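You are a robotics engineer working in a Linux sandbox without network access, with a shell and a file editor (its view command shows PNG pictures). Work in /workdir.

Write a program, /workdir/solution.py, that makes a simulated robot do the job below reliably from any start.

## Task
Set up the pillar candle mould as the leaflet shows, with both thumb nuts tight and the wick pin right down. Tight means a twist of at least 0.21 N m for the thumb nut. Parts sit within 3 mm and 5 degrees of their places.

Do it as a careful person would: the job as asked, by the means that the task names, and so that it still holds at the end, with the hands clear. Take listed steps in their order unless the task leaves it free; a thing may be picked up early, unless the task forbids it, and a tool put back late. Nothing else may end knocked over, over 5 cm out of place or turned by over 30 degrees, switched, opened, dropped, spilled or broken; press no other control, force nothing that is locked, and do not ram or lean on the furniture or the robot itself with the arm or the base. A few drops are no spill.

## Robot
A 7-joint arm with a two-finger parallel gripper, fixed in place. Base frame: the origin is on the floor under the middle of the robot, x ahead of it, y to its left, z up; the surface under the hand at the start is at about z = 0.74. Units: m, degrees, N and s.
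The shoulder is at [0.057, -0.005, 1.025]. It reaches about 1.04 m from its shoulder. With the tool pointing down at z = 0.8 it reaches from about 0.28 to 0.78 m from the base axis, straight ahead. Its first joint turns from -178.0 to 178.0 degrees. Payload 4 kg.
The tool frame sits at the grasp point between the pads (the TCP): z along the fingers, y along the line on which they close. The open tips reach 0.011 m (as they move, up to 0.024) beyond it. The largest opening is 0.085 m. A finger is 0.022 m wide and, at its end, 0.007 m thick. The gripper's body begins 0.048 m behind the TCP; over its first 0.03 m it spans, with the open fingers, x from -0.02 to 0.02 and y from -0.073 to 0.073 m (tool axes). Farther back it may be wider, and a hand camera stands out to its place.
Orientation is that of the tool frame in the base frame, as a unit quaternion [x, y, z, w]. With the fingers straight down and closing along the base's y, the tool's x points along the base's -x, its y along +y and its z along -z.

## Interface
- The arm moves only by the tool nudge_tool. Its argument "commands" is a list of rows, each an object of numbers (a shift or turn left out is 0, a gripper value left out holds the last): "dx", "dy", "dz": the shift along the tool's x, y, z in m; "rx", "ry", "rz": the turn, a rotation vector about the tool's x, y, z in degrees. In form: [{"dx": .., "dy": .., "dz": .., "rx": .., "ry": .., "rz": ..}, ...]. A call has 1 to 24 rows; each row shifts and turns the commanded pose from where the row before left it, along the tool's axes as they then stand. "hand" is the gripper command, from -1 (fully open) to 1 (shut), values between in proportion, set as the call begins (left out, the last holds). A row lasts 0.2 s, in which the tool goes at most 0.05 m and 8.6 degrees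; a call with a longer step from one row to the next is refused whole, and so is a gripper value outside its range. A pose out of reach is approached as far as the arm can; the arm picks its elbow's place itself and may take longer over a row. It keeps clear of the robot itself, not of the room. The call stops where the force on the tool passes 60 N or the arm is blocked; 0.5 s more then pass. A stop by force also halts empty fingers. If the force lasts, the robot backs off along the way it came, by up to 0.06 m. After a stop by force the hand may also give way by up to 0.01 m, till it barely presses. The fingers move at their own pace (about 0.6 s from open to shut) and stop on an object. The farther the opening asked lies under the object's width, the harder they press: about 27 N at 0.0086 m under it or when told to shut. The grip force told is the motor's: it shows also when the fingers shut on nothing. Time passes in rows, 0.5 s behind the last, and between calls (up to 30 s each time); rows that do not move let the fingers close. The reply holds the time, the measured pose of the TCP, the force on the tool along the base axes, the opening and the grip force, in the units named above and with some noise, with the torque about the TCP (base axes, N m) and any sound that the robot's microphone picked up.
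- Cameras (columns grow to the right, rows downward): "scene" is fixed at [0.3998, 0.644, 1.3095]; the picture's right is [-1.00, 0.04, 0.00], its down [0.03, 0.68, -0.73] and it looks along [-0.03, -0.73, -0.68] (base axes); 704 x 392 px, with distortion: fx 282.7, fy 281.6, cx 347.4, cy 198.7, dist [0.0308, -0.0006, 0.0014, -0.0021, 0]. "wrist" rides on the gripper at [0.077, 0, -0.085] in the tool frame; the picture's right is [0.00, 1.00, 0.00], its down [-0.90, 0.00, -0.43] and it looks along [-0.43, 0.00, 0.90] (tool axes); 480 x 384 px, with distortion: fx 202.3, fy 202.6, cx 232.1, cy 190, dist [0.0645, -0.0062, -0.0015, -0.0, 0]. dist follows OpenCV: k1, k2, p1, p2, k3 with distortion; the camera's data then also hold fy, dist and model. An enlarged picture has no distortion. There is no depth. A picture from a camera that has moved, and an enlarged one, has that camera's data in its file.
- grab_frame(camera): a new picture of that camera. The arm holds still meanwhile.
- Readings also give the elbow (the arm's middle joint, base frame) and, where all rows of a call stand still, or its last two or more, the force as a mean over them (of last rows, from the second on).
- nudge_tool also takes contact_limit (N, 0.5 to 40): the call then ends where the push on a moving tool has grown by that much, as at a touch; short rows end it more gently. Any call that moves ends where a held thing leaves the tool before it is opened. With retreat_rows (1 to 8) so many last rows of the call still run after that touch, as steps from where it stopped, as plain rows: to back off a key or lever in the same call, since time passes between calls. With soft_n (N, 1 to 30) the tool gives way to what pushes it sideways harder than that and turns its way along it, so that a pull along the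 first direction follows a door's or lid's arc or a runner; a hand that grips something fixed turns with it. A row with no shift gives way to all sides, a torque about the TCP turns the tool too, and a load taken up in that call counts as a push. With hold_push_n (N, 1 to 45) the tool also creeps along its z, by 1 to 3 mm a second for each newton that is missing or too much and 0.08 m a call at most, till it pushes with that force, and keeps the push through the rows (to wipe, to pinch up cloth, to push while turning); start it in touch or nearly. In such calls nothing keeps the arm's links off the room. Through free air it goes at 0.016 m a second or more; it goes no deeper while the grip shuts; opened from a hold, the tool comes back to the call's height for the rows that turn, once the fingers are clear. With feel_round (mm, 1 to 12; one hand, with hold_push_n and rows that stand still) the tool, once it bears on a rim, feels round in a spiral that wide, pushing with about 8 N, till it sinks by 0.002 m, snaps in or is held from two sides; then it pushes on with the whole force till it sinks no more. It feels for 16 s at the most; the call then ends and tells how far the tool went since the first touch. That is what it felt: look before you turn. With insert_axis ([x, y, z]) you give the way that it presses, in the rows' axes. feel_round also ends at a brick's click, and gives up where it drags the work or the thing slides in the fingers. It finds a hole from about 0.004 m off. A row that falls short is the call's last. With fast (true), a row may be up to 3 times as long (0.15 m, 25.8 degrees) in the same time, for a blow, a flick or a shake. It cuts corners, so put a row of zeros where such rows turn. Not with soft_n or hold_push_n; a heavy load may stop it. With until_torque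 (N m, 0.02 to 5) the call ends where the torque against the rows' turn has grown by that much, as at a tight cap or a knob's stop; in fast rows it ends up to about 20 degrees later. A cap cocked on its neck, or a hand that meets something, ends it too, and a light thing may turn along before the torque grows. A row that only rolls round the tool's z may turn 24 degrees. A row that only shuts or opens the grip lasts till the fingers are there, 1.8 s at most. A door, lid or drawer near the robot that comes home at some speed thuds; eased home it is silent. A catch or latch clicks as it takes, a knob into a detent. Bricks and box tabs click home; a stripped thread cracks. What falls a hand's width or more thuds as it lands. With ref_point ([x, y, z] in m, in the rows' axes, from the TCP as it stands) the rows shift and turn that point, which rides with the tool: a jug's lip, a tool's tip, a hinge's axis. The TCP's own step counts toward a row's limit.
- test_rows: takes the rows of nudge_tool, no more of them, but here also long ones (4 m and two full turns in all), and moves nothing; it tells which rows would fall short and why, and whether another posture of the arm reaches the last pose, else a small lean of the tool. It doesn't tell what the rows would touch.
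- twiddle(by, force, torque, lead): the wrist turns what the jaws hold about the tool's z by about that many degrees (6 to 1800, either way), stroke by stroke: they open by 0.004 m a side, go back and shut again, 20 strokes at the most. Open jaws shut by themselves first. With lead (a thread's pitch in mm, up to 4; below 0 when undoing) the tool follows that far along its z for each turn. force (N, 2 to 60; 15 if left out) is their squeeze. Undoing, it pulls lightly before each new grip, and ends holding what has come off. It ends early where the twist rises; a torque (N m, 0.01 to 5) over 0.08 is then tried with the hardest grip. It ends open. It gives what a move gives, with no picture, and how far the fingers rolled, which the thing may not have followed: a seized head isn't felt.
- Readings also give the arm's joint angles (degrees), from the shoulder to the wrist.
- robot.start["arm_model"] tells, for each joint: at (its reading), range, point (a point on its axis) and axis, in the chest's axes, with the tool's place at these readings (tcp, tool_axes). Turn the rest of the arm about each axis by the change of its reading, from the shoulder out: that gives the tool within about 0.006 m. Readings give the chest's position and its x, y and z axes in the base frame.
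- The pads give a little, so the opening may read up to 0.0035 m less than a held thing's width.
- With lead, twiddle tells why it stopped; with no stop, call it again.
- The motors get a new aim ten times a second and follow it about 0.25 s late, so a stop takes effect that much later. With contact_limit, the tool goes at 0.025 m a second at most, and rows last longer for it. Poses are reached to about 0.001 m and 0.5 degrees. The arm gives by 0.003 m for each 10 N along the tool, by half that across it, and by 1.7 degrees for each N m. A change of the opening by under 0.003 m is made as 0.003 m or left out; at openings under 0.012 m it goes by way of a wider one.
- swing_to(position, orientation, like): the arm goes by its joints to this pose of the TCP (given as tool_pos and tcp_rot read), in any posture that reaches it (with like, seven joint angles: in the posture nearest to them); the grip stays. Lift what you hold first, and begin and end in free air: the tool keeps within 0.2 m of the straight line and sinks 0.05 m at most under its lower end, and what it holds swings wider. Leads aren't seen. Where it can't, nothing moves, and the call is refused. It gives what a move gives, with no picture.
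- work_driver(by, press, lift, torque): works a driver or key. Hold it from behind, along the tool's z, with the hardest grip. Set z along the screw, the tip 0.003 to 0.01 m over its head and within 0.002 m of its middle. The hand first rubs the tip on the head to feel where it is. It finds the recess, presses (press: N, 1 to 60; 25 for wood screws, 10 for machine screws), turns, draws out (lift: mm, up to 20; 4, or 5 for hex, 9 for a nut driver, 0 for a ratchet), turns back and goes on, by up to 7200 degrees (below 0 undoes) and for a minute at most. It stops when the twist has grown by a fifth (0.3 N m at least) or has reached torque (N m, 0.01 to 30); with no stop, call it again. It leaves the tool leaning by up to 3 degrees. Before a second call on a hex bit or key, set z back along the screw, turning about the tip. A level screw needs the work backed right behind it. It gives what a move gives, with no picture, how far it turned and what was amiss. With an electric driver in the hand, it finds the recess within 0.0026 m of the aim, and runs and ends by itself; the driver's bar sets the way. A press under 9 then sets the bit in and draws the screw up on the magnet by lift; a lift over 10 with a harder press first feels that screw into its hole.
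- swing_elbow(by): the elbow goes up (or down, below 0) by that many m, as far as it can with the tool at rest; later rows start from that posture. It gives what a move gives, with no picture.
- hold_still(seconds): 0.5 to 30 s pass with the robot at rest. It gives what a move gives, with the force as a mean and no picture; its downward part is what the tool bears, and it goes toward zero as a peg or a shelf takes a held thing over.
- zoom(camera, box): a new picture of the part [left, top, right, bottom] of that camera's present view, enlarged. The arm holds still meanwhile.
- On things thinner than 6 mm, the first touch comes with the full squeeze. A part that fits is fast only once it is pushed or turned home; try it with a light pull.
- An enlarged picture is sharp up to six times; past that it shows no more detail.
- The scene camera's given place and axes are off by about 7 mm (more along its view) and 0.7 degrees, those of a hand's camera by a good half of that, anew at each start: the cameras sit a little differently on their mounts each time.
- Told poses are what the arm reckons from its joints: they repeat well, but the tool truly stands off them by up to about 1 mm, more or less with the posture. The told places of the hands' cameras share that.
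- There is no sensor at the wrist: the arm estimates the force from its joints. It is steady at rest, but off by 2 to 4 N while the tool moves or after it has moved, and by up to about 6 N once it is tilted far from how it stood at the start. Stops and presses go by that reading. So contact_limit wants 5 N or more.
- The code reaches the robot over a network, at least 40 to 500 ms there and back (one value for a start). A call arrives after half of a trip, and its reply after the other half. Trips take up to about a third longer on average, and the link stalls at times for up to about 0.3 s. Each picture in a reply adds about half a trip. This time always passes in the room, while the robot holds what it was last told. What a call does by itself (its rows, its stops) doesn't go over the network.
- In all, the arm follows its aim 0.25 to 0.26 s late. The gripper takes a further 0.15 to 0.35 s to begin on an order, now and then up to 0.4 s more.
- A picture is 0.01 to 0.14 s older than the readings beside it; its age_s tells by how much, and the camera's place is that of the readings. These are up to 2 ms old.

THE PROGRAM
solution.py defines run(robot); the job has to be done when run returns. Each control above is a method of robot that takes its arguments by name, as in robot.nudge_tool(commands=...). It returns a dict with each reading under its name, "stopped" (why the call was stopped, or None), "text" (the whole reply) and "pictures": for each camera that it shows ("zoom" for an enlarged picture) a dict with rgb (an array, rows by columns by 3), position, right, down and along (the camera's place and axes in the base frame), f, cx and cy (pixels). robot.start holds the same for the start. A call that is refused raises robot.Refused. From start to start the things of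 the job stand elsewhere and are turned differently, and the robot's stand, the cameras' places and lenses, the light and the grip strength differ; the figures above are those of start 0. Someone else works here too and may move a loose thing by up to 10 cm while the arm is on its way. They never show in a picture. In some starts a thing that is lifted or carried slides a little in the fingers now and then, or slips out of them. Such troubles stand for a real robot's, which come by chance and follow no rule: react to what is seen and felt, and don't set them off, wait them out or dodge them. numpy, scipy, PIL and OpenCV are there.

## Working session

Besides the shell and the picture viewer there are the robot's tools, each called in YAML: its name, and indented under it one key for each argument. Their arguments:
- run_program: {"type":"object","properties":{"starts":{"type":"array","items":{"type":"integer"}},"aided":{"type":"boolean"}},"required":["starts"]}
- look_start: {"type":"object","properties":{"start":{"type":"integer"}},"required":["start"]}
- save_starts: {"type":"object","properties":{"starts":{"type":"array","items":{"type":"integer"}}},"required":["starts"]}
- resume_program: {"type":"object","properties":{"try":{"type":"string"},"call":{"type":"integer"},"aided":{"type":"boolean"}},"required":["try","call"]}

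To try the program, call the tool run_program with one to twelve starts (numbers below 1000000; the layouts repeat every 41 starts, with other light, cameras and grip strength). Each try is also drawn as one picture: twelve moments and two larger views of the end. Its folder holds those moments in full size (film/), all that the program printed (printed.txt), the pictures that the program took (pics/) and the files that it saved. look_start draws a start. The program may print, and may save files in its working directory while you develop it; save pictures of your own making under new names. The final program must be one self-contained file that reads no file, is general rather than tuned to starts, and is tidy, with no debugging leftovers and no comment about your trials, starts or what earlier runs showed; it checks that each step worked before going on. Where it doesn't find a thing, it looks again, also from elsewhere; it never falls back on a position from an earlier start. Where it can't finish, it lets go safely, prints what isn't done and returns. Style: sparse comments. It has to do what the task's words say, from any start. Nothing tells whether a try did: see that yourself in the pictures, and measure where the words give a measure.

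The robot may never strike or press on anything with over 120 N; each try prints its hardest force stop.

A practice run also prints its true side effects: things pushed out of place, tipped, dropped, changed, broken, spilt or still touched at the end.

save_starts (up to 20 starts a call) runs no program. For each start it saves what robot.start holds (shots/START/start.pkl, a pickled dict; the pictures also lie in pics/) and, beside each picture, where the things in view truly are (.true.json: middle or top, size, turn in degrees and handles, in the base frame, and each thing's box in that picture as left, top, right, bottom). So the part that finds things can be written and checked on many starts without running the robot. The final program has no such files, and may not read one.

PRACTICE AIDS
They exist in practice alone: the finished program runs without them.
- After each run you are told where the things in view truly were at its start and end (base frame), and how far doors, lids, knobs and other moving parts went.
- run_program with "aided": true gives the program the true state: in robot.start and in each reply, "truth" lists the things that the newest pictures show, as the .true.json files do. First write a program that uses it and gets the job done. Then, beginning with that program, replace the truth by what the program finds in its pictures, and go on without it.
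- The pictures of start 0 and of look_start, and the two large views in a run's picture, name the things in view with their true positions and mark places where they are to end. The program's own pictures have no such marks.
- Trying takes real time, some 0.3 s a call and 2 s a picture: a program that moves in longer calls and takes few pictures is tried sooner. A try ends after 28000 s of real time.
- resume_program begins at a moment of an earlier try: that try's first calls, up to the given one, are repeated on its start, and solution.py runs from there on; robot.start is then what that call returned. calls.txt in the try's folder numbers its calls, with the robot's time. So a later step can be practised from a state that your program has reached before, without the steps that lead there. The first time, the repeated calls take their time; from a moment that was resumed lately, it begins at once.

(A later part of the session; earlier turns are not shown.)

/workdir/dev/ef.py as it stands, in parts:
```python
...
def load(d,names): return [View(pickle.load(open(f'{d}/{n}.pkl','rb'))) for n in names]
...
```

```bash
cd /workdir && cat src/50_plan.py src/60_job.py dev/hooks.py dev/wrap.py
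```

```text
CARRY = TABLE + 0.158
REACH = 0.724


class Thing:
    def __init__(self, shape, pose):
        self.shape, self.pose, self.seated = shape, pose, False


class Grasp:
    """The tool's pose in the part's axes; the lowest corner of the fingertips is at the height of spot."""

    def __init__(self, spot, yaw, tilt, width, play, depth, cost=0.0):
        self.width, self.open = width, min(width + play, FULL_OPENING)
        self.cost = cost + abs(tilt) / 8
        slant = np.radians(abs(tilt))
        lift = depth * np.cos(slant) + 0.011 * np.sin(slant)
        self.tool = (shift(*spot) @ shift(z=lift) @ turn('z', yaw) @ turn('x', 180) @ turn('y', tilt)
                     @ shift(z=depth - tip_reach(width)))


def grasps(shape):
    tilts = (0, -10, 10, -20, 20, -30, 30, -40, 40)
    if shape is HALF:
        return [Grasp((0.0258 * np.cos(np.radians(a)), 0.0258 * np.sin(np.radians(a)), 0.058), a + side, tilt, 0.005, 0.017, 0.01,
                      abs(abs(a) - 45) / 10) for a in (-55, -45, -35, 35, 45, 55) for side in (-90, 90) for tilt in tilts]
    if shape is CLIP:
        return [Grasp((0, 0.003, 0.044), side, tilt, 0.018, 0.014, 0.008) for side in (-90, 90) for tilt in tilts]
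    if shape is BRIDGE:
        return [Grasp((0, 0, 0.0025), 0, tilt, 0.022, 0.014, 0.004) for tilt in tilts[:5]]
    if shape is FOOT:
        return [Grasp((0, 0, 0.0178), yaw, tilt, 0.065, 0.014, 0.004) for yaw in (-50, -35, 35, 50) for tilt in tilts[:5]]
    low, width, depth = {PLUG: (0.012, 0.048, 0.004), COLLAR: (0.0085, 0.057, 0.006), NUT: (0.005, 0.029, 0.006),
                         PIN: (0.111, 0.018, 0.008)}[shape]
    return [Grasp((0, 0, low), 0, tilt, width, 0.014, depth) for tilt in tilts]


def twins(shape, pose):
    """The poses in which a part looks and fits the same."""
    return [pose @ turn('z', a) for a in np.arange(0, 360, shape.period or 15)]


def pulled_in(tool):
    """The pose moved towards the robot, if need be, till the arm reaches it."""
    arm = wrist(tool) - SHOULDER
    allowed = np.sqrt(max(REACH ** 2 - arm[2] ** 2, 0.01))
    return shift(*(arm[:2] * min(0.0, allowed / norm(arm[:2]) - 1))) @ tool


def climb(tool, bottom):
    """Poses up from the tool's, till a point now at height bottom clears everything on the table."""
    rise = max(CARRY - bottom, 0.01)
    return [pulled_in(raised(tool, h)) for h in np.linspace(0, rise, int(rise / 0.02) + 2)[1:]]


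def lowest(shape, pose):
    return apply(pose, shape.skin())[:, 2].min()


def gap(solids, cloud):
    """The least distance between posed shapes and a cloud of points."""
    least = 0.05
    for shape, pose in solids:
        local = apply(inv(pose), cloud)
        extent = shape.skin()
        local = local[((local > extent.min(0) - 0.02) & (local < extent.max(0) + 0.02)).all(1)]
        least = min(least, shape.distance(local).min(initial=1))
    return least


def posture_cost(tool):
    radius = norm(tool[:2, 3] - SHOULDER[:2])
    if stretch(tool) > REACH or abs(roll(tool)) > 150 or norm(wrist(tool)[:2] - SHOULDER[:2]) < 0.2:
        return np.inf
    facing_leaflet = max(0.0, radius - 0.55) * max(0.0, np.cos(np.radians(roll(tool))))
    return 100 * max(0.0, stretch(tool) - 0.68) + max(0.0, abs(roll(tool)) - 100) / 25 + 8 * facing_leaflet


def access_cost(shape, pose, grasp, cloud, straight):
    """What it costs to have the hand at a part with this grasp and to come and go from above; inf if it can't."""
    tool = pose @ grasp.tool
    cost = max(posture_cost(tool), posture_cost(raised(tool, straight)))
    if not np.isfinite(cost):
        return cost
    hands = [draw_hand(opening) for opening in (grasp.width, grasp.open)]
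    if min(lowest(part, tool) for part in hands + [FITTINGS]) < TABLE + 0.0015:
        return np.inf
    near = cloud[norm(cloud[:, :2] - tool[:2, 3]) < 0.25]
    way = climb(tool, lowest(shape, pose))
    room = min(gap([(hands[0], tool)], near), *(gap([(hands[1], T), (FITTINGS, T)], near) for T in [tool] + way))
    swept = gap([(shape, T @ inv(grasp.tool)) for T in way if apart(T, tool) > MM], cloud)
    if room < 0.001 or swept < 0.003:
        return np.inf
    return cost + max(0.0, 0.008 - room) * 600


class Trouble(Exception):
    pass


KIT = ((PLUG, 1), (HALF, 2), (CLIP, 2), (COLLAR, 1), (BRIDGE, 1), (NUT, 2), (BLOCK, 1), (PIN, 1))
SEATS = {
    PLUG: [shift(z=0.016)],
    HALF: [turn('z', a) @ shift(z=0.020) for a in (0, 180)],
    CLIP: [turn('z', a) @ shift(y=0.0401, z=0.016) for a in (0, 180)],
    COLLAR: [shift(z=0.094)],
    BRIDGE: [shift(z=0.115)],
    NUT: [shift(x=x, z=0.127) for x in (-0.06, 0.06)],
    PIN: [shift(z=0.0285)],
}
ENTRY = {PLUG: 0.011, HALF: 0.081, CLIP: 0.085, COLLAR: 0.007, BRIDGE: 0.026, NUT: 0.014, PIN: 0.110}


class Job:
    def __init__(self, robot):
        self.robot, self.arm = robot, Arm(robot)
        first = robot.start['pictures']['wrist']
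        self.lens = first
        self.camera = inv(self.arm.pose) @ View(first, self.arm.pose, FULL_OPENING, np.zeros(6)).told
        self.mount = np.zeros(6)
        self.things, self.foot = [], None
        self.held, self.hold = None, None

    # Looking

    def zoom(self, box):
        picture = self.robot.zoom(camera='wrist', box=[int(round(v)) for v in box])['pictures']['zoom']
        return View(picture, self.arm.pose, self.arm.opening, self.mount)

    def look(self, points, margin=0.005):
        """An enlarged picture of the points."""
        d = apply(inv(self.arm.pose @ self.camera @ twists(self.mount)[0]), points)
        d = d[d[:, 2] > 0.02]
        x = d[:, :2] / d[:, 2:]
        x = x * (1 + self.lens['dist'][0] * np.minimum((x * x).sum(1, keepdims=True), 3))
        size = np.array(self.lens['rgb'].shape[1::-1])
        pixels = np.clip(x * self.lens['f'] + [self.lens['cx'], self.lens['cy']], 0, size)
        extent = np.ptp(pixels, axis=0) + 2 * margin * self.lens['f'] / np.median(d[:, 2])
        half = size * np.clip((extent / size).max(), 1 / 6, 0.9) / 2
        middle = np.clip((pixels.min(0) + pixels.max(0)) / 2, half, size - half)
        return self.zoom(np.r_[middle - half, middle + half])

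    def around(self, thing, reach=0.2):
        return [(t.shape, t.pose) for t in self.things if t is not thing and apart(t.pose, thing.pose) < reach]

    def cloud(self, without):
        return np.vstack([apply(t.pose, t.shape.skin()) for t in self.things if t not in without])

    def sweep(self, radius, side):
        views = []
        for index, angle in enumerate(side * np.arange(-42, 43, 14.0) + 12 - 6 * side):
            spot = SHOULDER[:2] + radius * np.array([np.cos(np.radians(angle)), np.sin(np.radians(angle))])
            station = hand_down((*spot, TABLE + 0.28), angle + 90 * side)
            if index == 0:
                self.arm.unfold(station)
            else:
                self.arm.move(station)
            views += [self.zoom((0, 10, 256, 215)), self.zoom((224, 10, 480, 215))]
        return views

    def vantage(self, point, side, height=0.21, back=0.0):
        """A tool pose from which the camera looks down at a point, leaning outwards if that is far."""
        for slant in range(0, 50, 5):
            a = azimuth(point)
            tool = (shift(*point[:2], TABLE) @ turn('z', a) @ turn('y', -slant) @ turn('z', side)
                    @ shift(back - 0.06, 0, height) @ turn('x', 180))
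            tool[2, 3] = max(tool[2, 3], CARRY + 0.025)
            if stretch(tool) < REACH - 0.01:
                break
        return pulled_in(tool)

    def survey(self):
        self.arm.grip(FULL_OPENING)
        views = self.sweep(0.58, 1 if self.arm.joints[6] > 0 else -1)
        area = (0.2, -0.42), (0.98, 0.62)
        foot = Plan(views, *area).candidates(FOOT, 1)[0][1]
        close = []
        sign = np.sign(self.arm.joints[6])
        for side, height, back in ((140, 0.2, 0.04), (70, 0.25, -0.02), (0, 0.19, 0.0), (-70, 0.19, 0.06), (-140, 0.23, 0.0)):
            self.arm.move(self.vantage(foot[:3, 3], side * sign, height, back))
            close.append(self.look(apply(foot, FOOT.skin())))
        self.mount, foot, quality = calibrate(foot, close, self.mount)
        note('calibration', self.mount * 1000, quality, foot)  #DEV
        self.foot = Thing(FOOT, foot)
        self.things = [self.foot]
        for view in views:
            view.mount(self.mount)
        plan = Plan(views, *area)
        for shape, number in KIT:
            found = []
            for score, pose in plan.candidates(shape, number + 1, 0.0062 if shape is PIN else 0):
                seeing = [v for v in views if v.shows(v.project(pose[:3, 3]), -40)]
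                fit = Fit(shape, pose, seeing, (5, 5, 0, 0, 0, 10 if shape.period else 0))
                found.append((score * fit.quality, fit.pose))
                note('survey', shape.name, score, fit.quality, fit.pose)  #DEV
            self.things += [Thing(shape, pose) for _, pose in sorted(found, key=lambda f: -f[0])[:number]]

    def measure(self, thing, span, views=None):
        views = views or [self.look(apply(thing.pose, thing.shape.skin()), (span[0] + 2) * MM)]
        span = tuple(span[:5]) + (span[5] if thing.shape.period else 0,)
        fit = Fit(thing.shape, thing.pose, views, span, self.around(thing))
        show(fit, 'see')  #DEV
        return fit

    def measure_held(self):
        thing = self.held
        thing.pose = self.arm.pose @ self.hold
        view = self.look(apply(thing.pose, thing.shape.skin()), 0.005)
        pivot = self.arm.pose @ shift(z=0.015)
        fit = Fit(thing.shape, thing.pose, [view], (2, 1, 2, 1.5, 2.5, 1.5), pivot=pivot)
        show(fit, 'held')  #DEV
        thing.pose = fit.pose
        self.hold = inv(self.arm.pose) @ fit.pose
        return fit

    # Moving

    def travel(self, goal):
        arm = self.arm
        bottom = min([lowest(draw_hand(arm.opening), arm.pose)] + ([lowest(self.held.shape, arm.pose @ self.hold)] if self.held else []))
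        under = min([lowest(draw_hand(arm.opening), goal)] + ([lowest(self.held.shape, goal @ self.hold)] if self.held else []))
        up = climb(arm.aim, bottom) if bottom < CARRY - 0.005 else []
        down = climb(goal, under)[::-1] if under < CARRY - 0.005 else []
        stopped = arm.move(*up, *down, goal)
        if self.held:
            self.held.pose = arm.pose @ self.hold
        if stopped:
            raise Trouble(stopped)

    def choose(self, thing, targets):
        shape = thing.shape
        cloud = self.cloud([thing])
        best = np.inf, None
        for grasp in sorted(grasps(shape), key=lambda g: g.cost):
            if grasp.cost >= best[0]:
                break
            picks = [(access_cost(shape, T, grasp, cloud, 0.04 if shape is PIN else 0.01), i, T) for i, T in enumerate(twins(shape, thing.pose))]
            pick = min(picks)
            if grasp.cost + pick[0] >= best[0]:
                continue
            puts = [(access_cost(shape, T, grasp, cloud, ENTRY[shape] + 0.003), i, j, T)
                    for i, target in enumerate(targets) for j, T in enumerate(twins(shape, target))]
            put = min(puts)
            if grasp.cost + pick[0] + put[0] < best[0]:
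                best = grasp.cost + pick[0] + put[0], (grasp, pick[2], put[1], put[3])
        note('choose', shape.name, best[0])  #DEV
        return best[1]

    def pick(self, thing, grasp):
        arm, shape = self.arm, thing.shape
        tool = thing.pose @ grasp.tool
        top = apply(thing.pose, shape.skin())[:, 2].max()
        hover = top + 0.012 - lowest(draw_hand(grasp.open), tool)
        arm.grip(grasp.open)
        self.travel(pulled_in(raised(tool, hover)))
        thing.pose = self.measure(thing, (5, 5, 0, 0, 0, 6)).pose
        tool = thing.pose @ grasp.tool
        arm.move(pulled_in(raised(tool, hover - 0.006)))
        stopped = arm.move(tool, step=0.004, contact_limit=8)
        note('down', stopped, arm.pose[:3, 3] - tool[:3, 3], arm.force)  #DEV
        self.measure(thing, (2, 2, 0, 0, 0, 3))
        arm.grip(0)
        note('grip', arm.opening, arm.reply['finger_force'], arm.force)  #DEV
        self.held, self.hold = thing, inv(arm.pose) @ thing.pose
        arm.move(raised(arm.aim, 0.04 if shape is PIN else 0.012), step=0.01)

    def release(self, opening):
        self.held.pose = self.arm.pose @ self.hold
        self.held = self.hold = None
        self.arm.grip(opening)

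    def fit_part(self, shape):
        arm = self.arm
        free = [S for S in SEATS[shape] if not any(t.shape is shape and t.seated and apart(t.pose, self.foot.pose @ S) < 0.01
                                                   and (shape is not HALF or angle_between(t.pose, self.foot.pose @ S) < 90) for t in self.things)]
        thing = next(t for t in self.things if t.shape is shape and not t.seated)
        grasp, thing.pose, index, target = self.choose(thing, [self.foot.pose @ S for S in free])
        seat = inv(self.foot.pose) @ target
        self.pick(thing, grasp)
        entry = ENTRY[shape]
        self.travel(raised(target, entry + 0.006) @ inv(self.hold))
        self.measure_held()
        self.foot.pose = self.measure(self.foot, (3, 3, 1, 0, 0, 1.5)).pose
        tool = self.foot.pose @ seat @ inv(self.hold)
        if shape is HALF and len(free) == 1:
            aside = self.foot.pose @ seat @ shift(0.002) @ inv(self.hold)
            arm.move(raised(aside, entry + 0.003))
            note('aside', arm.move(raised(aside, 0.022), step=0.004, contact_limit=8))  #DEV
            arm.move(raised(tool, 0.02))
        else:
            arm.move(raised(tool, entry + 0.002))
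        note('over', arm.pose[:3, 3] - tool[:3, 3], arm.force)  #DEV
        stopped = arm.move(raised(tool, -0.006), step=0.002, contact_limit=8)
        note('in', stopped, arm.pose[:3, 3] - tool[:3, 3], arm.force)  #DEV
        experiment(self, thing, tool, grasp)  #DEV
        self.release(grasp.open)
        thing.seated = True
        arm.move(pulled_in(raised(arm.aim, 0.04)), step=0.01)
        fit = self.measure(thing, (2, 2, 4, 2, 2, 3))
        thing.pose = fit.pose
        note('seated', inv(self.foot.pose) @ fit.pose)  #DEV


def run(robot):
    job = Job(robot)
    job.survey()
    for shape in (PLUG, HALF, HALF, CLIP, CLIP, COLLAR, BRIDGE, NUT, NUT, PIN):
        job.fit_part(shape)
def _fmt(v):
    if isinstance(v,np.ndarray):
        if v.shape==(4,4):
            r=Rotation.from_matrix(v[:3,:3]).as_euler('xyz',degrees=True)
            return '<%.1f %.1f %.1f|%.1f %.1f %.1f>'%(*(v[:3,3]*1000),*r)
        if abs(v).max()<0.2 and v.shape==(3,): return '[%.1f %.1f %.1f]mm'%tuple(v*1000)
        return '['+' '.join('%.1f'%a for a in v.ravel())+']'
    if isinstance(v,(float,np.floating)): return '%.3g'%v
    return str(v)
def _calls(): return len(REC.log)-1 if 'REC' in globals() else 0
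def note(*a): print('#%d'%_calls(),*[_fmt(v) for v in a],flush=True)
_shown=[0]
def show(fit,tag):
    import os
    d=inv(fit.pivot)@fit.pose@inv(fit.guess)@fit.pivot
    _shown[0]+=1
    note('o%d'%_shown[0],tag,fit.shape.name,'q%.2f n%d'%(fit.quality,fit.count),'d',d)
    ims=[]
    for v in fit.views[:4]:
        im=v.image[:,:,::-1].astype(np.uint8).copy()
        P,_=visible_edges(fit.shape,fit.pose,v,fit.others)
        for u in v.project(apply(fit.pose,P)): cv2.circle(im,tuple(int(round(a*16)) for a in u),12,(0,255,0),-1,cv2.LINE_AA,4)
        cv2.putText(im,'%s %s q%.2f'%(tag,fit.shape.name,fit.quality),(3,378),0,0.5,(255,255,0),1)
        ims.append(cv2.resize(im,(480,384)))
    cv2.imwrite(globals().get('OUT','')+'o%03d.jpg'%_shown[0],np.hstack(ims),[1,92])
def experiment(job,thing,tool,grasp):
    arm=job.arm
    if thing.shape is NUT:
        for k in range(3):
            r=arm.call('twiddle',by=1800,lead=1.25,torque=0.3,force=15); note('twiddle',r['text'].replace('\n','; ')[:900])
            if r['stopped']: break
        return
    for f in (10,20,30) if thing.shape in (PLUG,CLIP,PIN) else (10,):
        arm.follow([arm.aim]*8,hold_push_n=f); note('push',f,arm.pose[:3,3]-tool[:3,3],arm.force,arm.reply['stopped'])
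    arm.move(raised(arm.pose,max(0,arm.force[2]-3)*0.0003)); note('eased',arm.pose[:3,3]-tool[:3,3],arm.force)




# ---- development recorder
import pickle as _pk
class _Rec:
    def __init__(s, robot):
        s._r=robot; s.start=robot.start; s.Refused=robot.Refused; s.log=[('start',{},s._strip(robot.start))]
    def _strip(s,rep):
        r=dict(rep); r['pictures']={k:{a:b for a,b in p.items() if a!='rgb'} for k,p in rep.get('pictures',{}).items()}
        for k in('scene','wrist'): r.pop(k,None)
        return r
    def __getattr__(s,name):
        def f(**kw):
            try: rep=getattr(s._r,name)(**kw)
            except s.Refused as e:
                s.log.append((name,kw,str(e))); raise
            s.log.append((name,kw,s._strip(rep))); return rep
        return f
_run=run
def run(robot):
    rec=_Rec(robot)
    globals()['REC']=rec
    try: _run(rec)
    finally: _pk.dump(rec.log,open('log.pkl','wb'))
```

```bash
cd /workdir && ls runs runs/007_start0 | head -120 && cat runs/007_start0/printed.txt | cut -c1-420 | tail -130
```

```text
runs:
002_start1
003_start0
004_start0
005_start0
006_start1
006_start10
006_start11
006_start13
006_start14
006_start17
006_start19
006_start2
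006_start3
006_start4
006_start5
006_start8
007_start0

runs/007_start0:
calls.txt
film
film.png
log.pkl
o001.jpg
o002.jpg
o003.jpg
o004.jpg
o005.jpg
o006.jpg
o007.jpg
o008.jpg
o009.jpg
o010.jpg
o011.jpg
o012.jpg
o013.jpg
o014.jpg
o015.jpg
o016.jpg
o017.jpg
o018.jpg
o019.jpg
o020.jpg
o021.jpg
o022.jpg
o023.jpg
o024.jpg
o025.jpg
o026.jpg
o027.jpg
o028.jpg
o029.jpg
o030.jpg
o031.jpg
o032.jpg
o033.jpg
o034.jpg
o035.jpg
o036.jpg
o037.jpg
o038.jpg
o039.jpg
o040.jpg
o041.jpg
o042.jpg
o043.jpg
o044.jpg
o045.jpg
o046.jpg
o047.jpg
o048.jpg
o049.jpg
o050.jpg
pics
printed.txt
solution.py
#48 push 30 [0.7 1.6 -2.1]mm [-10.5 -2.2 30.1] None
#49 eased [0.8 1.6 -2.1]mm [-6.9 -0.7 18.3]
#52 o5 see plug q0.72 n203 d <0.9 -0.6 0.8|-0.0 -1.5 0.0>
#52 seated <0.8 0.2 14.7|-0.0 -1.1 -120.0>
#52 choose half 0.0944
#56 o6 see half q0.70 n349 d <-0.4 -1.0 0.0|0.0 0.0 -0.0>
#58 down None [0.2 0.1 -0.9]mm [-0.6 0.1 2.0]
#59 o7 see half q0.69 n293 d <0.3 -0.3 0.0|0.0 0.0 0.1>
#60 grip 0.0056 26.1 [-0.5 0.7 2.1]
#63 o8 held half q0.83 n240 d <-0.2 0.2 -0.3|-0.0 0.4 1.1>
#64 o9 see foot q0.91 n375 d <0.4 0.7 0.4|0.0 0.0 0.1>
#65 over [-0.3 -0.5 81.8]mm [-0.5 -0.1 1.2]
#67 in stopped in row 21: the force on the tool changed by as much as was asked; the commanded pose now lies on the row's line, as far along as the tool got [0.4 -0.6 0.3]mm [-0.5 0.8 0.8]
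#68 push 10 [0.4 -0.7 0.3]mm [-1.3 -0.3 9.1] None
#69 eased [0.3 -0.7 0.3]mm [-1.3 0.4 8.0]
#72 o10 see half q0.78 n320 d <0.6 0.1 -0.3|0.2 -0.2 0.2>
#72 seated <0.8 -0.7 19.8|0.2 -0.6 0.1>
#72 choose half 3.69
#76 o11 see half q0.67 n369 d <0.4 0.4 0.0|0.0 0.0 -0.0>
#78 down None [0.2 0.3 -1.9]mm [0.4 -0.5 2.1]
#79 o12 see half q0.68 n334 d <-0.2 -0.4 0.0|0.0 0.0 0.1>
#80 grip 0.006 25.8 [-0.8 0.5 1.8]
#83 o13 held half q0.69 n302 d <-0.5 1.6 -0.4|0.8 0.1 -0.8>
#84 o14 see foot q0.78 n460 d <-0.2 -0.7 -0.3|0.0 0.0 -0.1>
#86 aside None
#87 over [0.3 1.1 19.8]mm [-1.0 0.5 0.8]
#88 in stopped in row 13: the force on the tool changed by as much as was asked; the commanded pose now lies on the row's line, as far along as the tool got [0.1 0.4 0.6]mm [-1.0 0.0 2.4]
#89 push 10 [0.0 0.3 0.5]mm [-1.2 -0.4 8.8] None
#90 eased [0.0 0.4 0.5]mm [-1.1 0.6 6.3]
#93 o15 see half q0.82 n228 d <0.1 -0.0 -0.3|0.1 0.0 0.1>
#93 seated <0.4 -0.3 20.1|0.4 0.2 179.9>
#93 choose clip 3.29
#96 o16 see clip q0.70 n153 d <1.5 0.1 0.0|0.0 0.0 0.5>
#98 down None [-0.1 0.5 -1.2]mm [-0.3 0.5 1.5]
#99 o17 see clip q0.69 n148 d <0.2 0.2 0.0|0.0 0.0 0.1>
#100 grip 0.018 26.6 [-0.2 0.6 1.9]
#103 o18 held clip q0.75 n108 d <-0.1 -0.3 -0.4|-0.6 0.3 -0.2>
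#104 o19 see foot q0.91 n374 d <0.1 0.1 0.1|0.0 0.0 0.1>
#105 over [-0.5 -0.5 86.7]mm [-1.8 1.5 1.5]
#106 in stopped in row 6: the force on the tool changed by as much as was asked; the commanded pose now lies on the row's line, as far along as the tool got [0.5 -0.5 84.0]mm [-1.7 -0.1 0.6]
#107 push 10 [-0.2 0.2 62.3]mm [-0.6 0.8 2.0] None
#108 push 20 [-0.2 0.7 21.9]mm [-1.8 1.2 1.2] None
#109 push 30 [2.0 0.4 -1.3]mm [-7.0 -2.8 28.5] None
#110 eased [1.8 0.6 -1.3]mm [-2.2 -1.8 15.8]
#113 o20 see clip q0.74 n135 d <0.2 -0.7 3.2|-0.3 -0.3 0.5>
#113 seated <1.6 -40.9 17.9|0.2 -0.1 -179.4>
#113 choose clip 3.82
#116 o21 see clip q0.69 n152 d <1.5 0.5 0.0|0.0 0.0 0.6>
#118 down None [-0.4 0.5 -0.7]mm [-0.1 -0.7 0.9]
#119 o22 see clip q0.68 n150 d <0.6 -0.1 0.0|0.0 0.0 0.1>
#120 grip 0.018 26.8 [-0.6 0.1 1.7]
#124 o23 held clip q0.73 n106 d <0.9 -0.8 -0.4|-0.4 -0.2 0.2>
#125 o24 see foot q0.92 n382 d <-0.2 0.5 -0.1|0.0 0.0 0.0>
#126 over [-0.1 0.4 86.5]mm [-1.2 -0.1 0.0]
#127 in stopped in row 6: the force on the tool changed by as much as was asked; the commanded pose now lies on the row's line, as far along as the tool got [0.7 1.1 84.5]mm [-1.1 1.0 1.4]
#128 push 10 [1.1 1.3 84.5]mm [-3.1 1.9 10.4] None
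#129 push 20 [1.6 2.5 84.2]mm [-1.7 1.7 19.9] None
#130 push 30 [2.9 4.6 80.6]mm [-3.3 1.2 28.0] None
#131 eased [1.7 2.5 80.9]mm [-3.1 1.9 19.2]
#134 o25 see clip q0.14 n153 d <0.8 1.4 -3.9|-1.5 -0.5 -0.4>
#134 seated <4.5 41.3 93.0|-1.9 -1.0 -0.5>
#134 choose collar 3.37
#137 o26 see collar q0.77 n292 d <-0.8 0.8 0.0|0.0 0.0 -0.0>
#139 down None [-0.0 -0.3 -1.1]mm [-1.4 -0.1 1.6]
#140 o27 see collar q0.85 n289 d <-0.5 -0.7 0.0|0.0 0.0 0.0>
#141 grip 0.0568 26.3 [-1.6 -0.2 1.8]
#145 o28 held collar q0.82 n259 d <-0.8 0.4 -0.3|0.1 0.0 0.0>
#146 o29 see foot q0.93 n314 d <0.0 -0.7 0.3|0.0 0.0 -0.1>
#147 over [0.4 0.2 9.7]mm [-1.4 -0.6 0.3]
#148 in stopped in row 8: the force on the tool changed by as much as was asked; the commanded pose now lies on the row's line, as far along as the tool got [-0.1 0.2 -1.2]mm [-1.2 0.2 2.3]
#149 push 10 [0.0 0.2 -1.2]mm [-3.1 -0.6 10.0] None
#150 eased [0.0 0.2 -1.2]mm [-2.2 -0.3 6.9]
#153 o30 see collar q0.91 n288 d <-0.1 -0.2 -0.1|-0.1 0.0 -0.0>
#153 seated <0.1 0.4 92.7|-0.1 0.1 -120.1>
#153 choose bridge 3.27
#157 o31 see bridge q0.96 n314 d <-1.5 -0.5 0.0|0.0 0.0 -0.3>
#159 down None [-0.0 -0.1 -1.7]mm [-0.9 -1.7 1.4]
#160 o32 see bridge q0.94 n314 d <-0.3 -0.1 -0.0|0.0 0.0 -0.0>
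#161 grip 0.022 26.4 [-0.5 -1.1 1.3]
#164 o33 held bridge q0.91 n274 d <-0.6 0.1 -0.1|-0.1 0.0 0.1>
#165 o34 see foot q0.93 n170 d <-0.5 0.3 0.2|0.0 0.0 0.0>
#166 over [-0.2 -1.1 27.7]mm [-0.5 1.6 0.0]
#167 in stopped in row 17: the force on the tool changed by as much as was asked; the commanded pose now lies on the row's line, as far along as the tool got [-0.1 -0.1 -1.4]mm [-1.0 -0.3 1.7]
#168 push 10 [0.1 -0.2 -1.4]mm [-2.9 -1.0 7.7] None
#169 eased [0.2 -0.1 -1.4]mm [-2.4 -0.8 6.5]
#172 o35 see bridge q0.93 n293 d <0.1 0.1 -0.1|0.0 -0.1 0.0>
#172 seated <0.1 -0.2 113.5|-0.0 -0.1 -0.1>
#172 choose nut 0.0775
#175 o36 see nut q0.98 n122 d <-0.7 -2.5 0.0|0.0 0.0 0.0>
#177 down None [0.0 0.2 -1.2]mm [-0.5 0.2 1.4]
#178 o37 see nut q0.88 n122 d <-0.0 0.2 0.0|0.0 0.0 0.0>
#179 grip 0.0296 26.7 [-0.2 0.0 1.3]
#182 o38 held nut q0.93 n110 d <0.5 0.2 -0.1|-0.3 -0.0 0.0>
#183 o39 see foot q0.95 n166 d <0.6 -0.2 0.1|0.0 0.0 0.0>
#184 over [0.1 -1.0 15.1]mm [-1.2 0.1 1.3]
#185 in stopped in row 8: the force on the tool changed by as much as was asked; the commanded pose now lies on the row's line, as far along as the tool got [-0.1 -0.2 5.9]mm [-0.2 -1.0 1.7]
#186 twiddle time_s: 355.1; tool_pos: [0.558, 0.1497, 0.8978]; tcp_rot: [0.005, 1.0, 0.004, -0.003]; force: [0.2, 0.8, 0.3]; mean force: [0.19, 0.75, 0.28]; torque: [-0.09, 0.14, -0.07]; gripper_width: 0.0448; finger_force: 0.0; joint angles: [43.0, 42.4, 47.6, 84.9, -33.2, 67.7, -170.6]; elbow: [0.2749, 0.191, 1.3321]; chest position: [-0.0001, 0.0001, 1.0249]; chest axes: [[1.0, 0.0, 0.0], [0.0, 1.0, 0.0], [0.0, 0.
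#187 twiddle time_s: 414.2; tool_pos: [0.5585, 0.1498, 0.8956]; tcp_rot: [0.009, 1.0, 0.004, -0.001]; force: [-0.3, 0.1, 1.3]; mean force: [-0.39, 0.0, 1.29]; torque: [0.06, 0.03, 0.03]; gripper_width: 0.044; finger_force: 0.0; joint angles: [42.4, 42.0, 45.9, 85.3, -32.1, 66.5, -171.8]; elbow: [0.2748, 0.187, 1.335]; chest position: [-0.0001, 0.0001, 1.0249]; chest axes: [[1.0, 0.0, 0.0], [0.0, 1.0, 0.0], [0.0, 0.0,
#188 twiddle time_s: 473.4; tool_pos: [0.5582, 0.1499, 0.892]; tcp_rot: [0.014, 1.0, -0.003, 0.0]; force: [-0.3, 0.3, -0.1]; mean force: [-0.37, 0.25, -0.38]; torque: [0.05, 0.02, 0.03]; gripper_width: 0.044; finger_force: 0.1; joint angles: [42.9, 42.4, 46.1, 85.4, -31.8, 66.0, -172.8]; elbow: [0.2749, 0.19, 1.332]; chest position: [-0.0001, 0.0001, 1.0249]; chest axes: [[1.0, 0.0, 0.0], [0.0, 1.0, 0.0], [0.0, 0.0, 
#191 o40 see nut q0.91 n122 d <0.3 -0.6 1.5|-0.3 -0.1 0.0>
#191 seated <-59.9 0.2 124.5|0.0 -0.1 128.7>
#191 choose nut 0.563
#195 o41 see nut q0.92 n122 d <-1.0 -1.5 0.0|0.0 0.0 0.0>
#197 down None [0.0 0.4 0.0]mm [-0.7 0.2 0.8]
#198 o42 see nut q0.92 n122 d <-0.1 -0.1 0.0|0.0 0.0 0.0>
#199 grip 0.03 27.2 [-0.7 0.2 0.8]
#202 o43 held nut q0.94 n112 d <0.2 0.2 -0.4|0.0 0.1 -0.0>
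#203 o44 see foot q0.87 n255 d <0.0 -0.2 -0.1|0.0 0.0 -0.0>
#204 over [-0.1 -0.0 16.5]mm [-1.4 0.2 0.5]
#205 in stopped in row 11: the force on the tool changed by as much as was asked; the commanded pose now lies on the row's line, as far along as the tool got [-0.5 0.5 6.1]mm [-1.4 0.7 1.1]
#206 twiddle time_s: 562.7; tool_pos: [0.6357, 0.2414, 0.8996]; tcp_rot: [-0.256, 0.967, 0.004, -0.003]; force: [-1.2, -0.4, 0.7]; mean force: [-1.15, -0.49, 0.73]; torque: [0.12, -0.15, 0.01]; gripper_width: 0.0452; finger_force: 0.1; joint angles: [36.4, 52.5, 34.6, 56.5, -27.8, 78.3, -157.7]; elbow: [0.3351, 0.1941, 1.2779]; chest position: [-0.0001, 0.0001, 1.0249]; chest axes: [[1.0, 0.0, 0.0], [0.0, 1.0, 0.0], 
#207 twiddle time_s: 632.6; tool_pos: [0.6356, 0.2417, 0.8965]; tcp_rot: [0.87, -0.492, -0.006, -0.005]; force: [0.2, 0.7, 0.3]; mean force: [0.14, 0.74, 0.36]; torque: [-0.01, 0.05, 0.08]; gripper_width: 0.0452; finger_force: 0.1; joint angles: [27.7, 50.2, 13.2, 56.6, -11.4, 74.3, -75.1]; elbow: [0.3501, 0.1459, 1.293]; chest position: [-0.0001, 0.0001, 1.0249]; chest axes: [[1.0, 0.0, 0.0], [0.0, 1.0, 0.0], [0.0, 
#208 twiddle time_s: 645.6; tool_pos: [0.6357, 0.2417, 0.8964]; tcp_rot: [0.756, -0.655, -0.006, -0.003]; force: [-1.6, -0.2, 0.7]; mean force: [-1.61, -0.16, 0.73]; torque: [0.05, -0.25, -0.1]; gripper_width: 0.044; finger_force: 0.0; joint angles: [29.8, 50.5, 18.1, 56.9, -15.3, 74.7, -95.7]; elbow: [0.345, 0.157, 1.2911]; chest position: [-0.0001, 0.0001, 1.0249]; chest axes: [[1.0, 0.0, 0.0], [0.0, 1.0, 0.0], [0.
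#211 o45 see nut q0.89 n122 d <0.3 -0.2 1.0|0.3 -0.7 -0.0>
#211 seated <59.9 0.8 128.0|0.1 0.3 -131.4>
#211 choose pin 2.19
#214 o46 see pin q0.47 n224 d <-0.4 -1.2 0.0|0.0 0.0 0.0>
#216 down None [-0.2 0.0 -0.5]mm [-2.2 0.6 1.5]
#217 o47 see pin q0.46 n228 d <0.4 -0.0 0.0|0.0 0.0 0.0>
#218 grip 0.018 27.1 [-2.0 0.7 2.3]
#221 o48 held pin q0.67 n204 d <-0.4 0.6 0.8|-0.9 1.1 -0.0>
#222 o49 see foot q0.96 n254 d <-0.2 0.2 0.3|0.0 0.0 0.1>
#223 over [-0.7 -0.5 112.8]mm [-1.7 -0.2 2.1]
#226 in stopped in row 11: the force on the tool changed by as much as was asked; the commanded pose now lies on the row's line, as far along as the tool got [-0.1 0.8 -1.1]mm [-2.8 -3.7 2.2]
#227 push 10 [-0.3 0.9 -2.7]mm [-7.4 -4.9 9.8] None
#228 push 20 [-0.1 0.8 -3.4]mm [-10.5 -6.4 19.5] None
#229 push 30 [-0.2 2.1 -15.7]mm [-12.1 -5.8 29.6] None
#230 eased [-0.4 2.1 -15.5]mm [-9.4 -5.0 17.2]
#233 o50 see pin q0.44 n174 d <0.7 0.2 -1.3|0.3 1.0 0.0>
#233 seated <1.6 0.2 11.7|0.6 0.8 -120.1>
```

```bash
cd /workdir && cat dev/mm.py dev/rp.py dev/det.py; nproc; free -g
```

```text
import sys,cv2,numpy as np,glob,os
# mm.py dir ncols [-r] names...
d=sys.argv[1]; n=int(sys.argv[2]); names=sys.argv[3:]; rot=False; sc=1
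if names[0]=='-r': rot=True; names=names[1:]
if names[0].startswith('-s'): sc=float(names[0][2:]); names=names[1:]
ims=[]
for x in names:
    for f in sorted(glob.glob(os.path.join(d,x+'.[pj][np]g'))):
        im=cv2.imread(f)
        if rot: im=im[::-1,::-1].copy()
        if sc!=1: im=cv2.resize(im,None,fx=sc,fy=sc,interpolation=cv2.INTER_AREA if sc<1 else cv2.INTER_CUBIC)
        cv2.putText(im,os.path.basename(f)[:-4],(3,14),0,0.5,(255,0,255),1); ims.append(im)
h=max(i.shape[0] for i in ims); w=max(i.shape[1] for i in ims)
ims=[cv2.copyMakeBorder(i,0,h-i.shape[0],0,w-i.shape[1],0) for i in ims]
while len(ims)%n: ims.append(ims[0]*0)
cv2.imwrite('/workdir/dev/v.png',np.vstack([np.hstack(ims[i:i+n]) for i in range(0,len(ims),n)]))
import pickle,cv2,json,glob,numpy as np,sys,os
def loadlog(d):
    log=pickle.load(open(d+'/log.pkl','rb'))
    files=sorted((f for f in glob.glob(d+'/pics/*.png') if int(os.path.basename(f).split('_')[0])>0),key=lambda f:int(os.path.basename(f).split('_')[0]))
    k=0
    for i,(name,kw,rep) in enumerate(log):
        if isinstance(rep,str): continue
        for c,p in rep['pictures'].items():
            if i==0: p['file']=f'{d}/pics/000_{c}.png'
            elif k<len(files): p['file']=files[k]; k+=1
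    return log
def rgb(p):
    p=dict(p); p['rgb']=cv2.imread(p['file'])[:,:,::-1].copy(); return p
def pics(log): return [rgb(p) for n,k,r in log[1:] if not isinstance(r,str) for p in r['pictures'].values()]
def truth(s):
    t={}
    for c in('scene','wrist'):
        for th in json.load(open(f'/workdir/shots/{s%41}/pics/000_{c}.true.json'))['things']: t[(th['name'],tuple(th['centre']))]=th
    return list(t.values())
import sys,time; sys.path.insert(0,'/workdir/dev')
from rp import *
exec(''.join(open(f).read() for f in sorted(glob.glob('/workdir/src/[123]*.py'))))
NM={'mould foot':FOOT,'mould plug':PLUG,'mould half':HALF,'mould clip':CLIP,'pouring collar':COLLAR,'mould bridge':BRIDGE,'thumb nut':NUT,'wick pin':PIN,'pin block':BLOCK}
def views_of(d,mount=np.zeros(6)):
    log=loadlog(d); V=[]
    for n,k,r in log:
        if isinstance(r,str): continue
        if 'tool_pos' in r:
            T=shift(*r['tool_pos']); T[:3,:3]=Rotation.from_quat(r['tcp_rot']).as_matrix(); w=r['gripper_width']
        if n=='zoom' and k['camera']=='wrist': V.append(View(rgb(r['pictures']['zoom']),T,w,mount))
    return V
def tpose(th):
    T=shift(*th['centre'][:2],TABLE)@turn('z',th['yaw'])
    return T@shift(-0.0139) if th['name']=='mould half' else T
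if __name__=='__main__':
  for s in map(int,sys.argv[1:]):
    V=views_of(f'/workdir/runs/006_start{s}'); tr=truth(s); t0=time.time()
    pl=Plan(V,(0.22,-0.4),(0.95,0.6))
    c=pl.candidates(FOOT,2); foot=c[0][1]
    fv=[v for v in V if v.shows(v.project(foot[:3,3]),-30)]
    m,foot,q=calibrate(foot,fv,np.zeros(6))
    for v in V: v.mount(m)
    pl=Plan(V,(0.22,-0.4),(0.95,0.6))
    print('start',s,'foot',[round(float(x[0]),2) for x in c],len(fv),(m*1000).round(1),q.round(2))
    for n,sh in NM.items():
        if sh is FOOT: continue
        T=[tpose(t) for t in tr if t['name']==n]; out=''
        for sc,P in pl.candidates(sh,max(1,len(T))+2,0.0062 if sh is PIN else 0):
            f=Fit(sh,P,[v for v in V if v.shows(v.project(P[:3,3]),-10)],(5,5,0,0,0,12 if sh.period else 0))
            e=[(apart(f.pose,t),wrap(heading(f.pose)-heading(t))) for t in T]; e=min(e) if e else (9,0)
            out+=f' | {sc:.2f} q{f.quality:.2f}'+(f' *{e[0]*1000:.0f}mm'+(f' {(e[1]+sh.period/2)%sh.period-sh.period/2:.0f}d' if sh.period else '') if e[0]<0.015 else '')
        print('  ',sh.name,out)
    print(round(time.time()-t0,1),'s')
2
               total        used        free      shared  buff/cache   available
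Mem:               3           0           3           0           0           3
Swap:              0           0           0
```

```bash
cd /workdir && python3 - <<'E'
import pickle
log=pickle.load(open('runs/007_start0/log.pkl','rb'))
for i in (186,187,188,206,207,208):
    n,k,r=log[i]
    print(i,n,k); print({a:b for a,b in r.items() if a not in('text','pictures','chest axes','chest position','elbow')}); print(r['text'][-500:]); print()
E
python3 dev/mm.py runs/007_start0 4 o018 o019 o020 o023 o024 o025 o040 o045
```

```text
186 twiddle {'by': 1800, 'lead': 1.25, 'torque': 0.3, 'force': 15}
{'stopped': None, 'time_s': 355.1, 'tool_pos': [0.558, 0.1497, 0.8978], 'tcp_rot': [0.005, 1.0, 0.004, -0.003], 'force': [0.2, 0.8, 0.3], 'mean force': [0.19, 0.75, 0.28], 'torque': [-0.09, 0.14, -0.07], 'gripper_width': 0.0448, 'finger_force': 0.0, 'joint angles': [43.0, 42.4, 47.6, 84.9, -33.2, 67.7, -170.6], 'fingers rolled': 950.0, 'strokes': 6}
time_s: 355.1
tool_pos: [0.558, 0.1497, 0.8978]
tcp_rot: [0.005, 1.0, 0.004, -0.003]
force: [0.2, 0.8, 0.3]
mean force: [0.19, 0.75, 0.28]
torque: [-0.09, 0.14, -0.07]
gripper_width: 0.0448
finger_force: 0.0
joint angles: [43.0, 42.4, 47.6, 84.9, -33.2, 67.7, -170.6]
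elbow: [0.2749, 0.191, 1.3321]
chest position: [-0.0001, 0.0001, 1.0249]
chest axes: [[1.0, 0.0, 0.0], [0.0, 1.0, 0.0], [0.0, 0.0, 1.0]]
fingers rolled: 950.0
strokes: 6

187 twiddle {'by': 1800, 'lead': 1.25, 'torque': 0.3, 'force': 15}
{'stopped': None, 'time_s': 414.2, 'tool_pos': [0.5585, 0.1498, 0.8956], 'tcp_rot': [0.009, 1.0, 0.004, -0.001], 'force': [-0.3, 0.1, 1.3], 'mean force': [-0.39, 0.0, 1.29], 'torque': [0.06, 0.03, 0.03], 'gripper_width': 0.044, 'finger_force': 0.0, 'joint angles': [42.4, 42.0, 45.9, 85.3, -32.1, 66.5, -171.8], 'fingers rolled': 720.0, 'strokes': 5}
time_s: 414.2
tool_pos: [0.5585, 0.1498, 0.8956]
tcp_rot: [0.009, 1.0, 0.004, -0.001]
force: [-0.3, 0.1, 1.3]
mean force: [-0.39, 0.0, 1.29]
torque: [0.06, 0.03, 0.03]
gripper_width: 0.044
finger_force: 0.0
joint angles: [42.4, 42.0, 45.9, 85.3, -32.1, 66.5, -171.8]
elbow: [0.2748, 0.187, 1.335]
chest position: [-0.0001, 0.0001, 1.0249]
chest axes: [[1.0, 0.0, 0.0], [0.0, 1.0, 0.0], [0.0, 0.0, 1.0]]
fingers rolled: 720.0
strokes: 5

188 twiddle {'by': 1800, 'lead': 1.25, 'torque': 0.3, 'force': 15}
{'stopped': None, 'time_s': 473.4, 'tool_pos': [0.5582, 0.1499, 0.892], 'tcp_rot': [0.014, 1.0, -0.003, 0.0], 'force': [-0.3, 0.3, -0.1], 'mean force': [-0.37, 0.25, -0.38], 'torque': [0.05, 0.02, 0.03], 'gripper_width': 0.044, 'finger_force': 0.1, 'joint angles': [42.9, 42.4, 46.1, 85.4, -31.8, 66.0, -172.8], 'fingers rolled': 720.0, 'strokes': 5}
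time_s: 473.4
tool_pos: [0.5582, 0.1499, 0.892]
tcp_rot: [0.014, 1.0, -0.003, 0.0]
force: [-0.3, 0.3, -0.1]
mean force: [-0.37, 0.25, -0.38]
torque: [0.05, 0.02, 0.03]
gripper_width: 0.044
finger_force: 0.1
joint angles: [42.9, 42.4, 46.1, 85.4, -31.8, 66.0, -172.8]
elbow: [0.2749, 0.19, 1.332]
chest position: [-0.0001, 0.0001, 1.0249]
chest axes: [[1.0, 0.0, 0.0], [0.0, 1.0, 0.0], [0.0, 0.0, 1.0]]
fingers rolled: 720.0
strokes: 5

206 twiddle {'by': 1800, 'lead': 1.25, 'torque': 0.3, 'force': 15}
{'stopped': None, 'time_s': 562.7, 'tool_pos': [0.6357, 0.2414, 0.8996], 'tcp_rot': [-0.256, 0.967, 0.004, -0.003], 'force': [-1.2, -0.4, 0.7], 'mean force': [-1.15, -0.49, 0.73], 'torque': [0.12, -0.15, 0.01], 'gripper_width': 0.0452, 'finger_force': 0.1, 'joint angles': [36.4, 52.5, 34.6, 56.5, -27.8, 78.3, -157.7], 'fingers rolled': 800.0, 'strokes': 5}
time_s: 562.7
tool_pos: [0.6357, 0.2414, 0.8996]
tcp_rot: [-0.256, 0.967, 0.004, -0.003]
force: [-1.2, -0.4, 0.7]
mean force: [-1.15, -0.49, 0.73]
torque: [0.12, -0.15, 0.01]
gripper_width: 0.0452
finger_force: 0.1
joint angles: [36.4, 52.5, 34.6, 56.5, -27.8, 78.3, -157.7]
elbow: [0.3351, 0.1941, 1.2779]
chest position: [-0.0001, 0.0001, 1.0249]
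chest axes: [[1.0, 0.0, 0.0], [0.0, 1.0, 0.0], [0.0, 0.0, 1.0]]
fingers rolled: 800.0
strokes: 5

207 twiddle {'by': 1800, 'lead': 1.25, 'torque': 0.3, 'force': 15}
{'stopped': None, 'time_s': 632.6, 'tool_pos': [0.6356, 0.2417, 0.8965], 'tcp_rot': [0.87, -0.492, -0.006, -0.005], 'force': [0.2, 0.7, 0.3], 'mean force': [0.14, 0.74, 0.36], 'torque': [-0.01, 0.05, 0.08], 'gripper_width': 0.0452, 'finger_force': 0.1, 'joint angles': [27.7, 50.2, 13.2, 56.6, -11.4, 74.3, -75.1], 'fingers rolled': 628.0, 'strokes': 6}
time_s: 632.6
tool_pos: [0.6356, 0.2417, 0.8965]
tcp_rot: [0.87, -0.492, -0.006, -0.005]
force: [0.2, 0.7, 0.3]
mean force: [0.14, 0.74, 0.36]
torque: [-0.01, 0.05, 0.08]
gripper_width: 0.0452
finger_force: 0.1
joint angles: [27.7, 50.2, 13.2, 56.6, -11.4, 74.3, -75.1]
elbow: [0.3501, 0.1459, 1.293]
chest position: [-0.0001, 0.0001, 1.0249]
chest axes: [[1.0, 0.0, 0.0], [0.0, 1.0, 0.0], [0.0, 0.0, 1.0]]
fingers rolled: 628.0
strokes: 6

208 twiddle {'by': 1800, 'lead': 1.25, 'torque': 0.3, 'force': 15}
{'stopped': 'the twist at the wrist rose to the torque asked for', 'time_s': 645.6, 'tool_pos': [0.6357, 0.2417, 0.8964], 'tcp_rot': [0.756, -0.655, -0.006, -0.003], 'force': [-1.6, -0.2, 0.7], 'mean force': [-1.61, -0.16, 0.73], 'torque': [0.05, -0.25, -0.1], 'gripper_width': 0.044, 'finger_force': 0.0, 'joint angles': [29.8, 50.5, 18.1, 56.9, -15.3, 74.7, -95.7], 'fingers rolled': 17.0, 'strokes': 2}
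me_s: 645.6
tool_pos: [0.6357, 0.2417, 0.8964]
tcp_rot: [0.756, -0.655, -0.006, -0.003]
force: [-1.6, -0.2, 0.7]
mean force: [-1.61, -0.16, 0.73]
torque: [0.05, -0.25, -0.1]
gripper_width: 0.044
finger_force: 0.0
joint angles: [29.8, 50.5, 18.1, 56.9, -15.3, 74.7, -95.7]
elbow: [0.345, 0.157, 1.2911]
chest position: [-0.0001, 0.0001, 1.0249]
chest axes: [[1.0, 0.0, 0.0], [0.0, 1.0, 0.0], [0.0, 0.0, 1.0]]
fingers rolled: 17.0
strokes: 2
stopped: the twist at the wrist rose to the torque asked for
```

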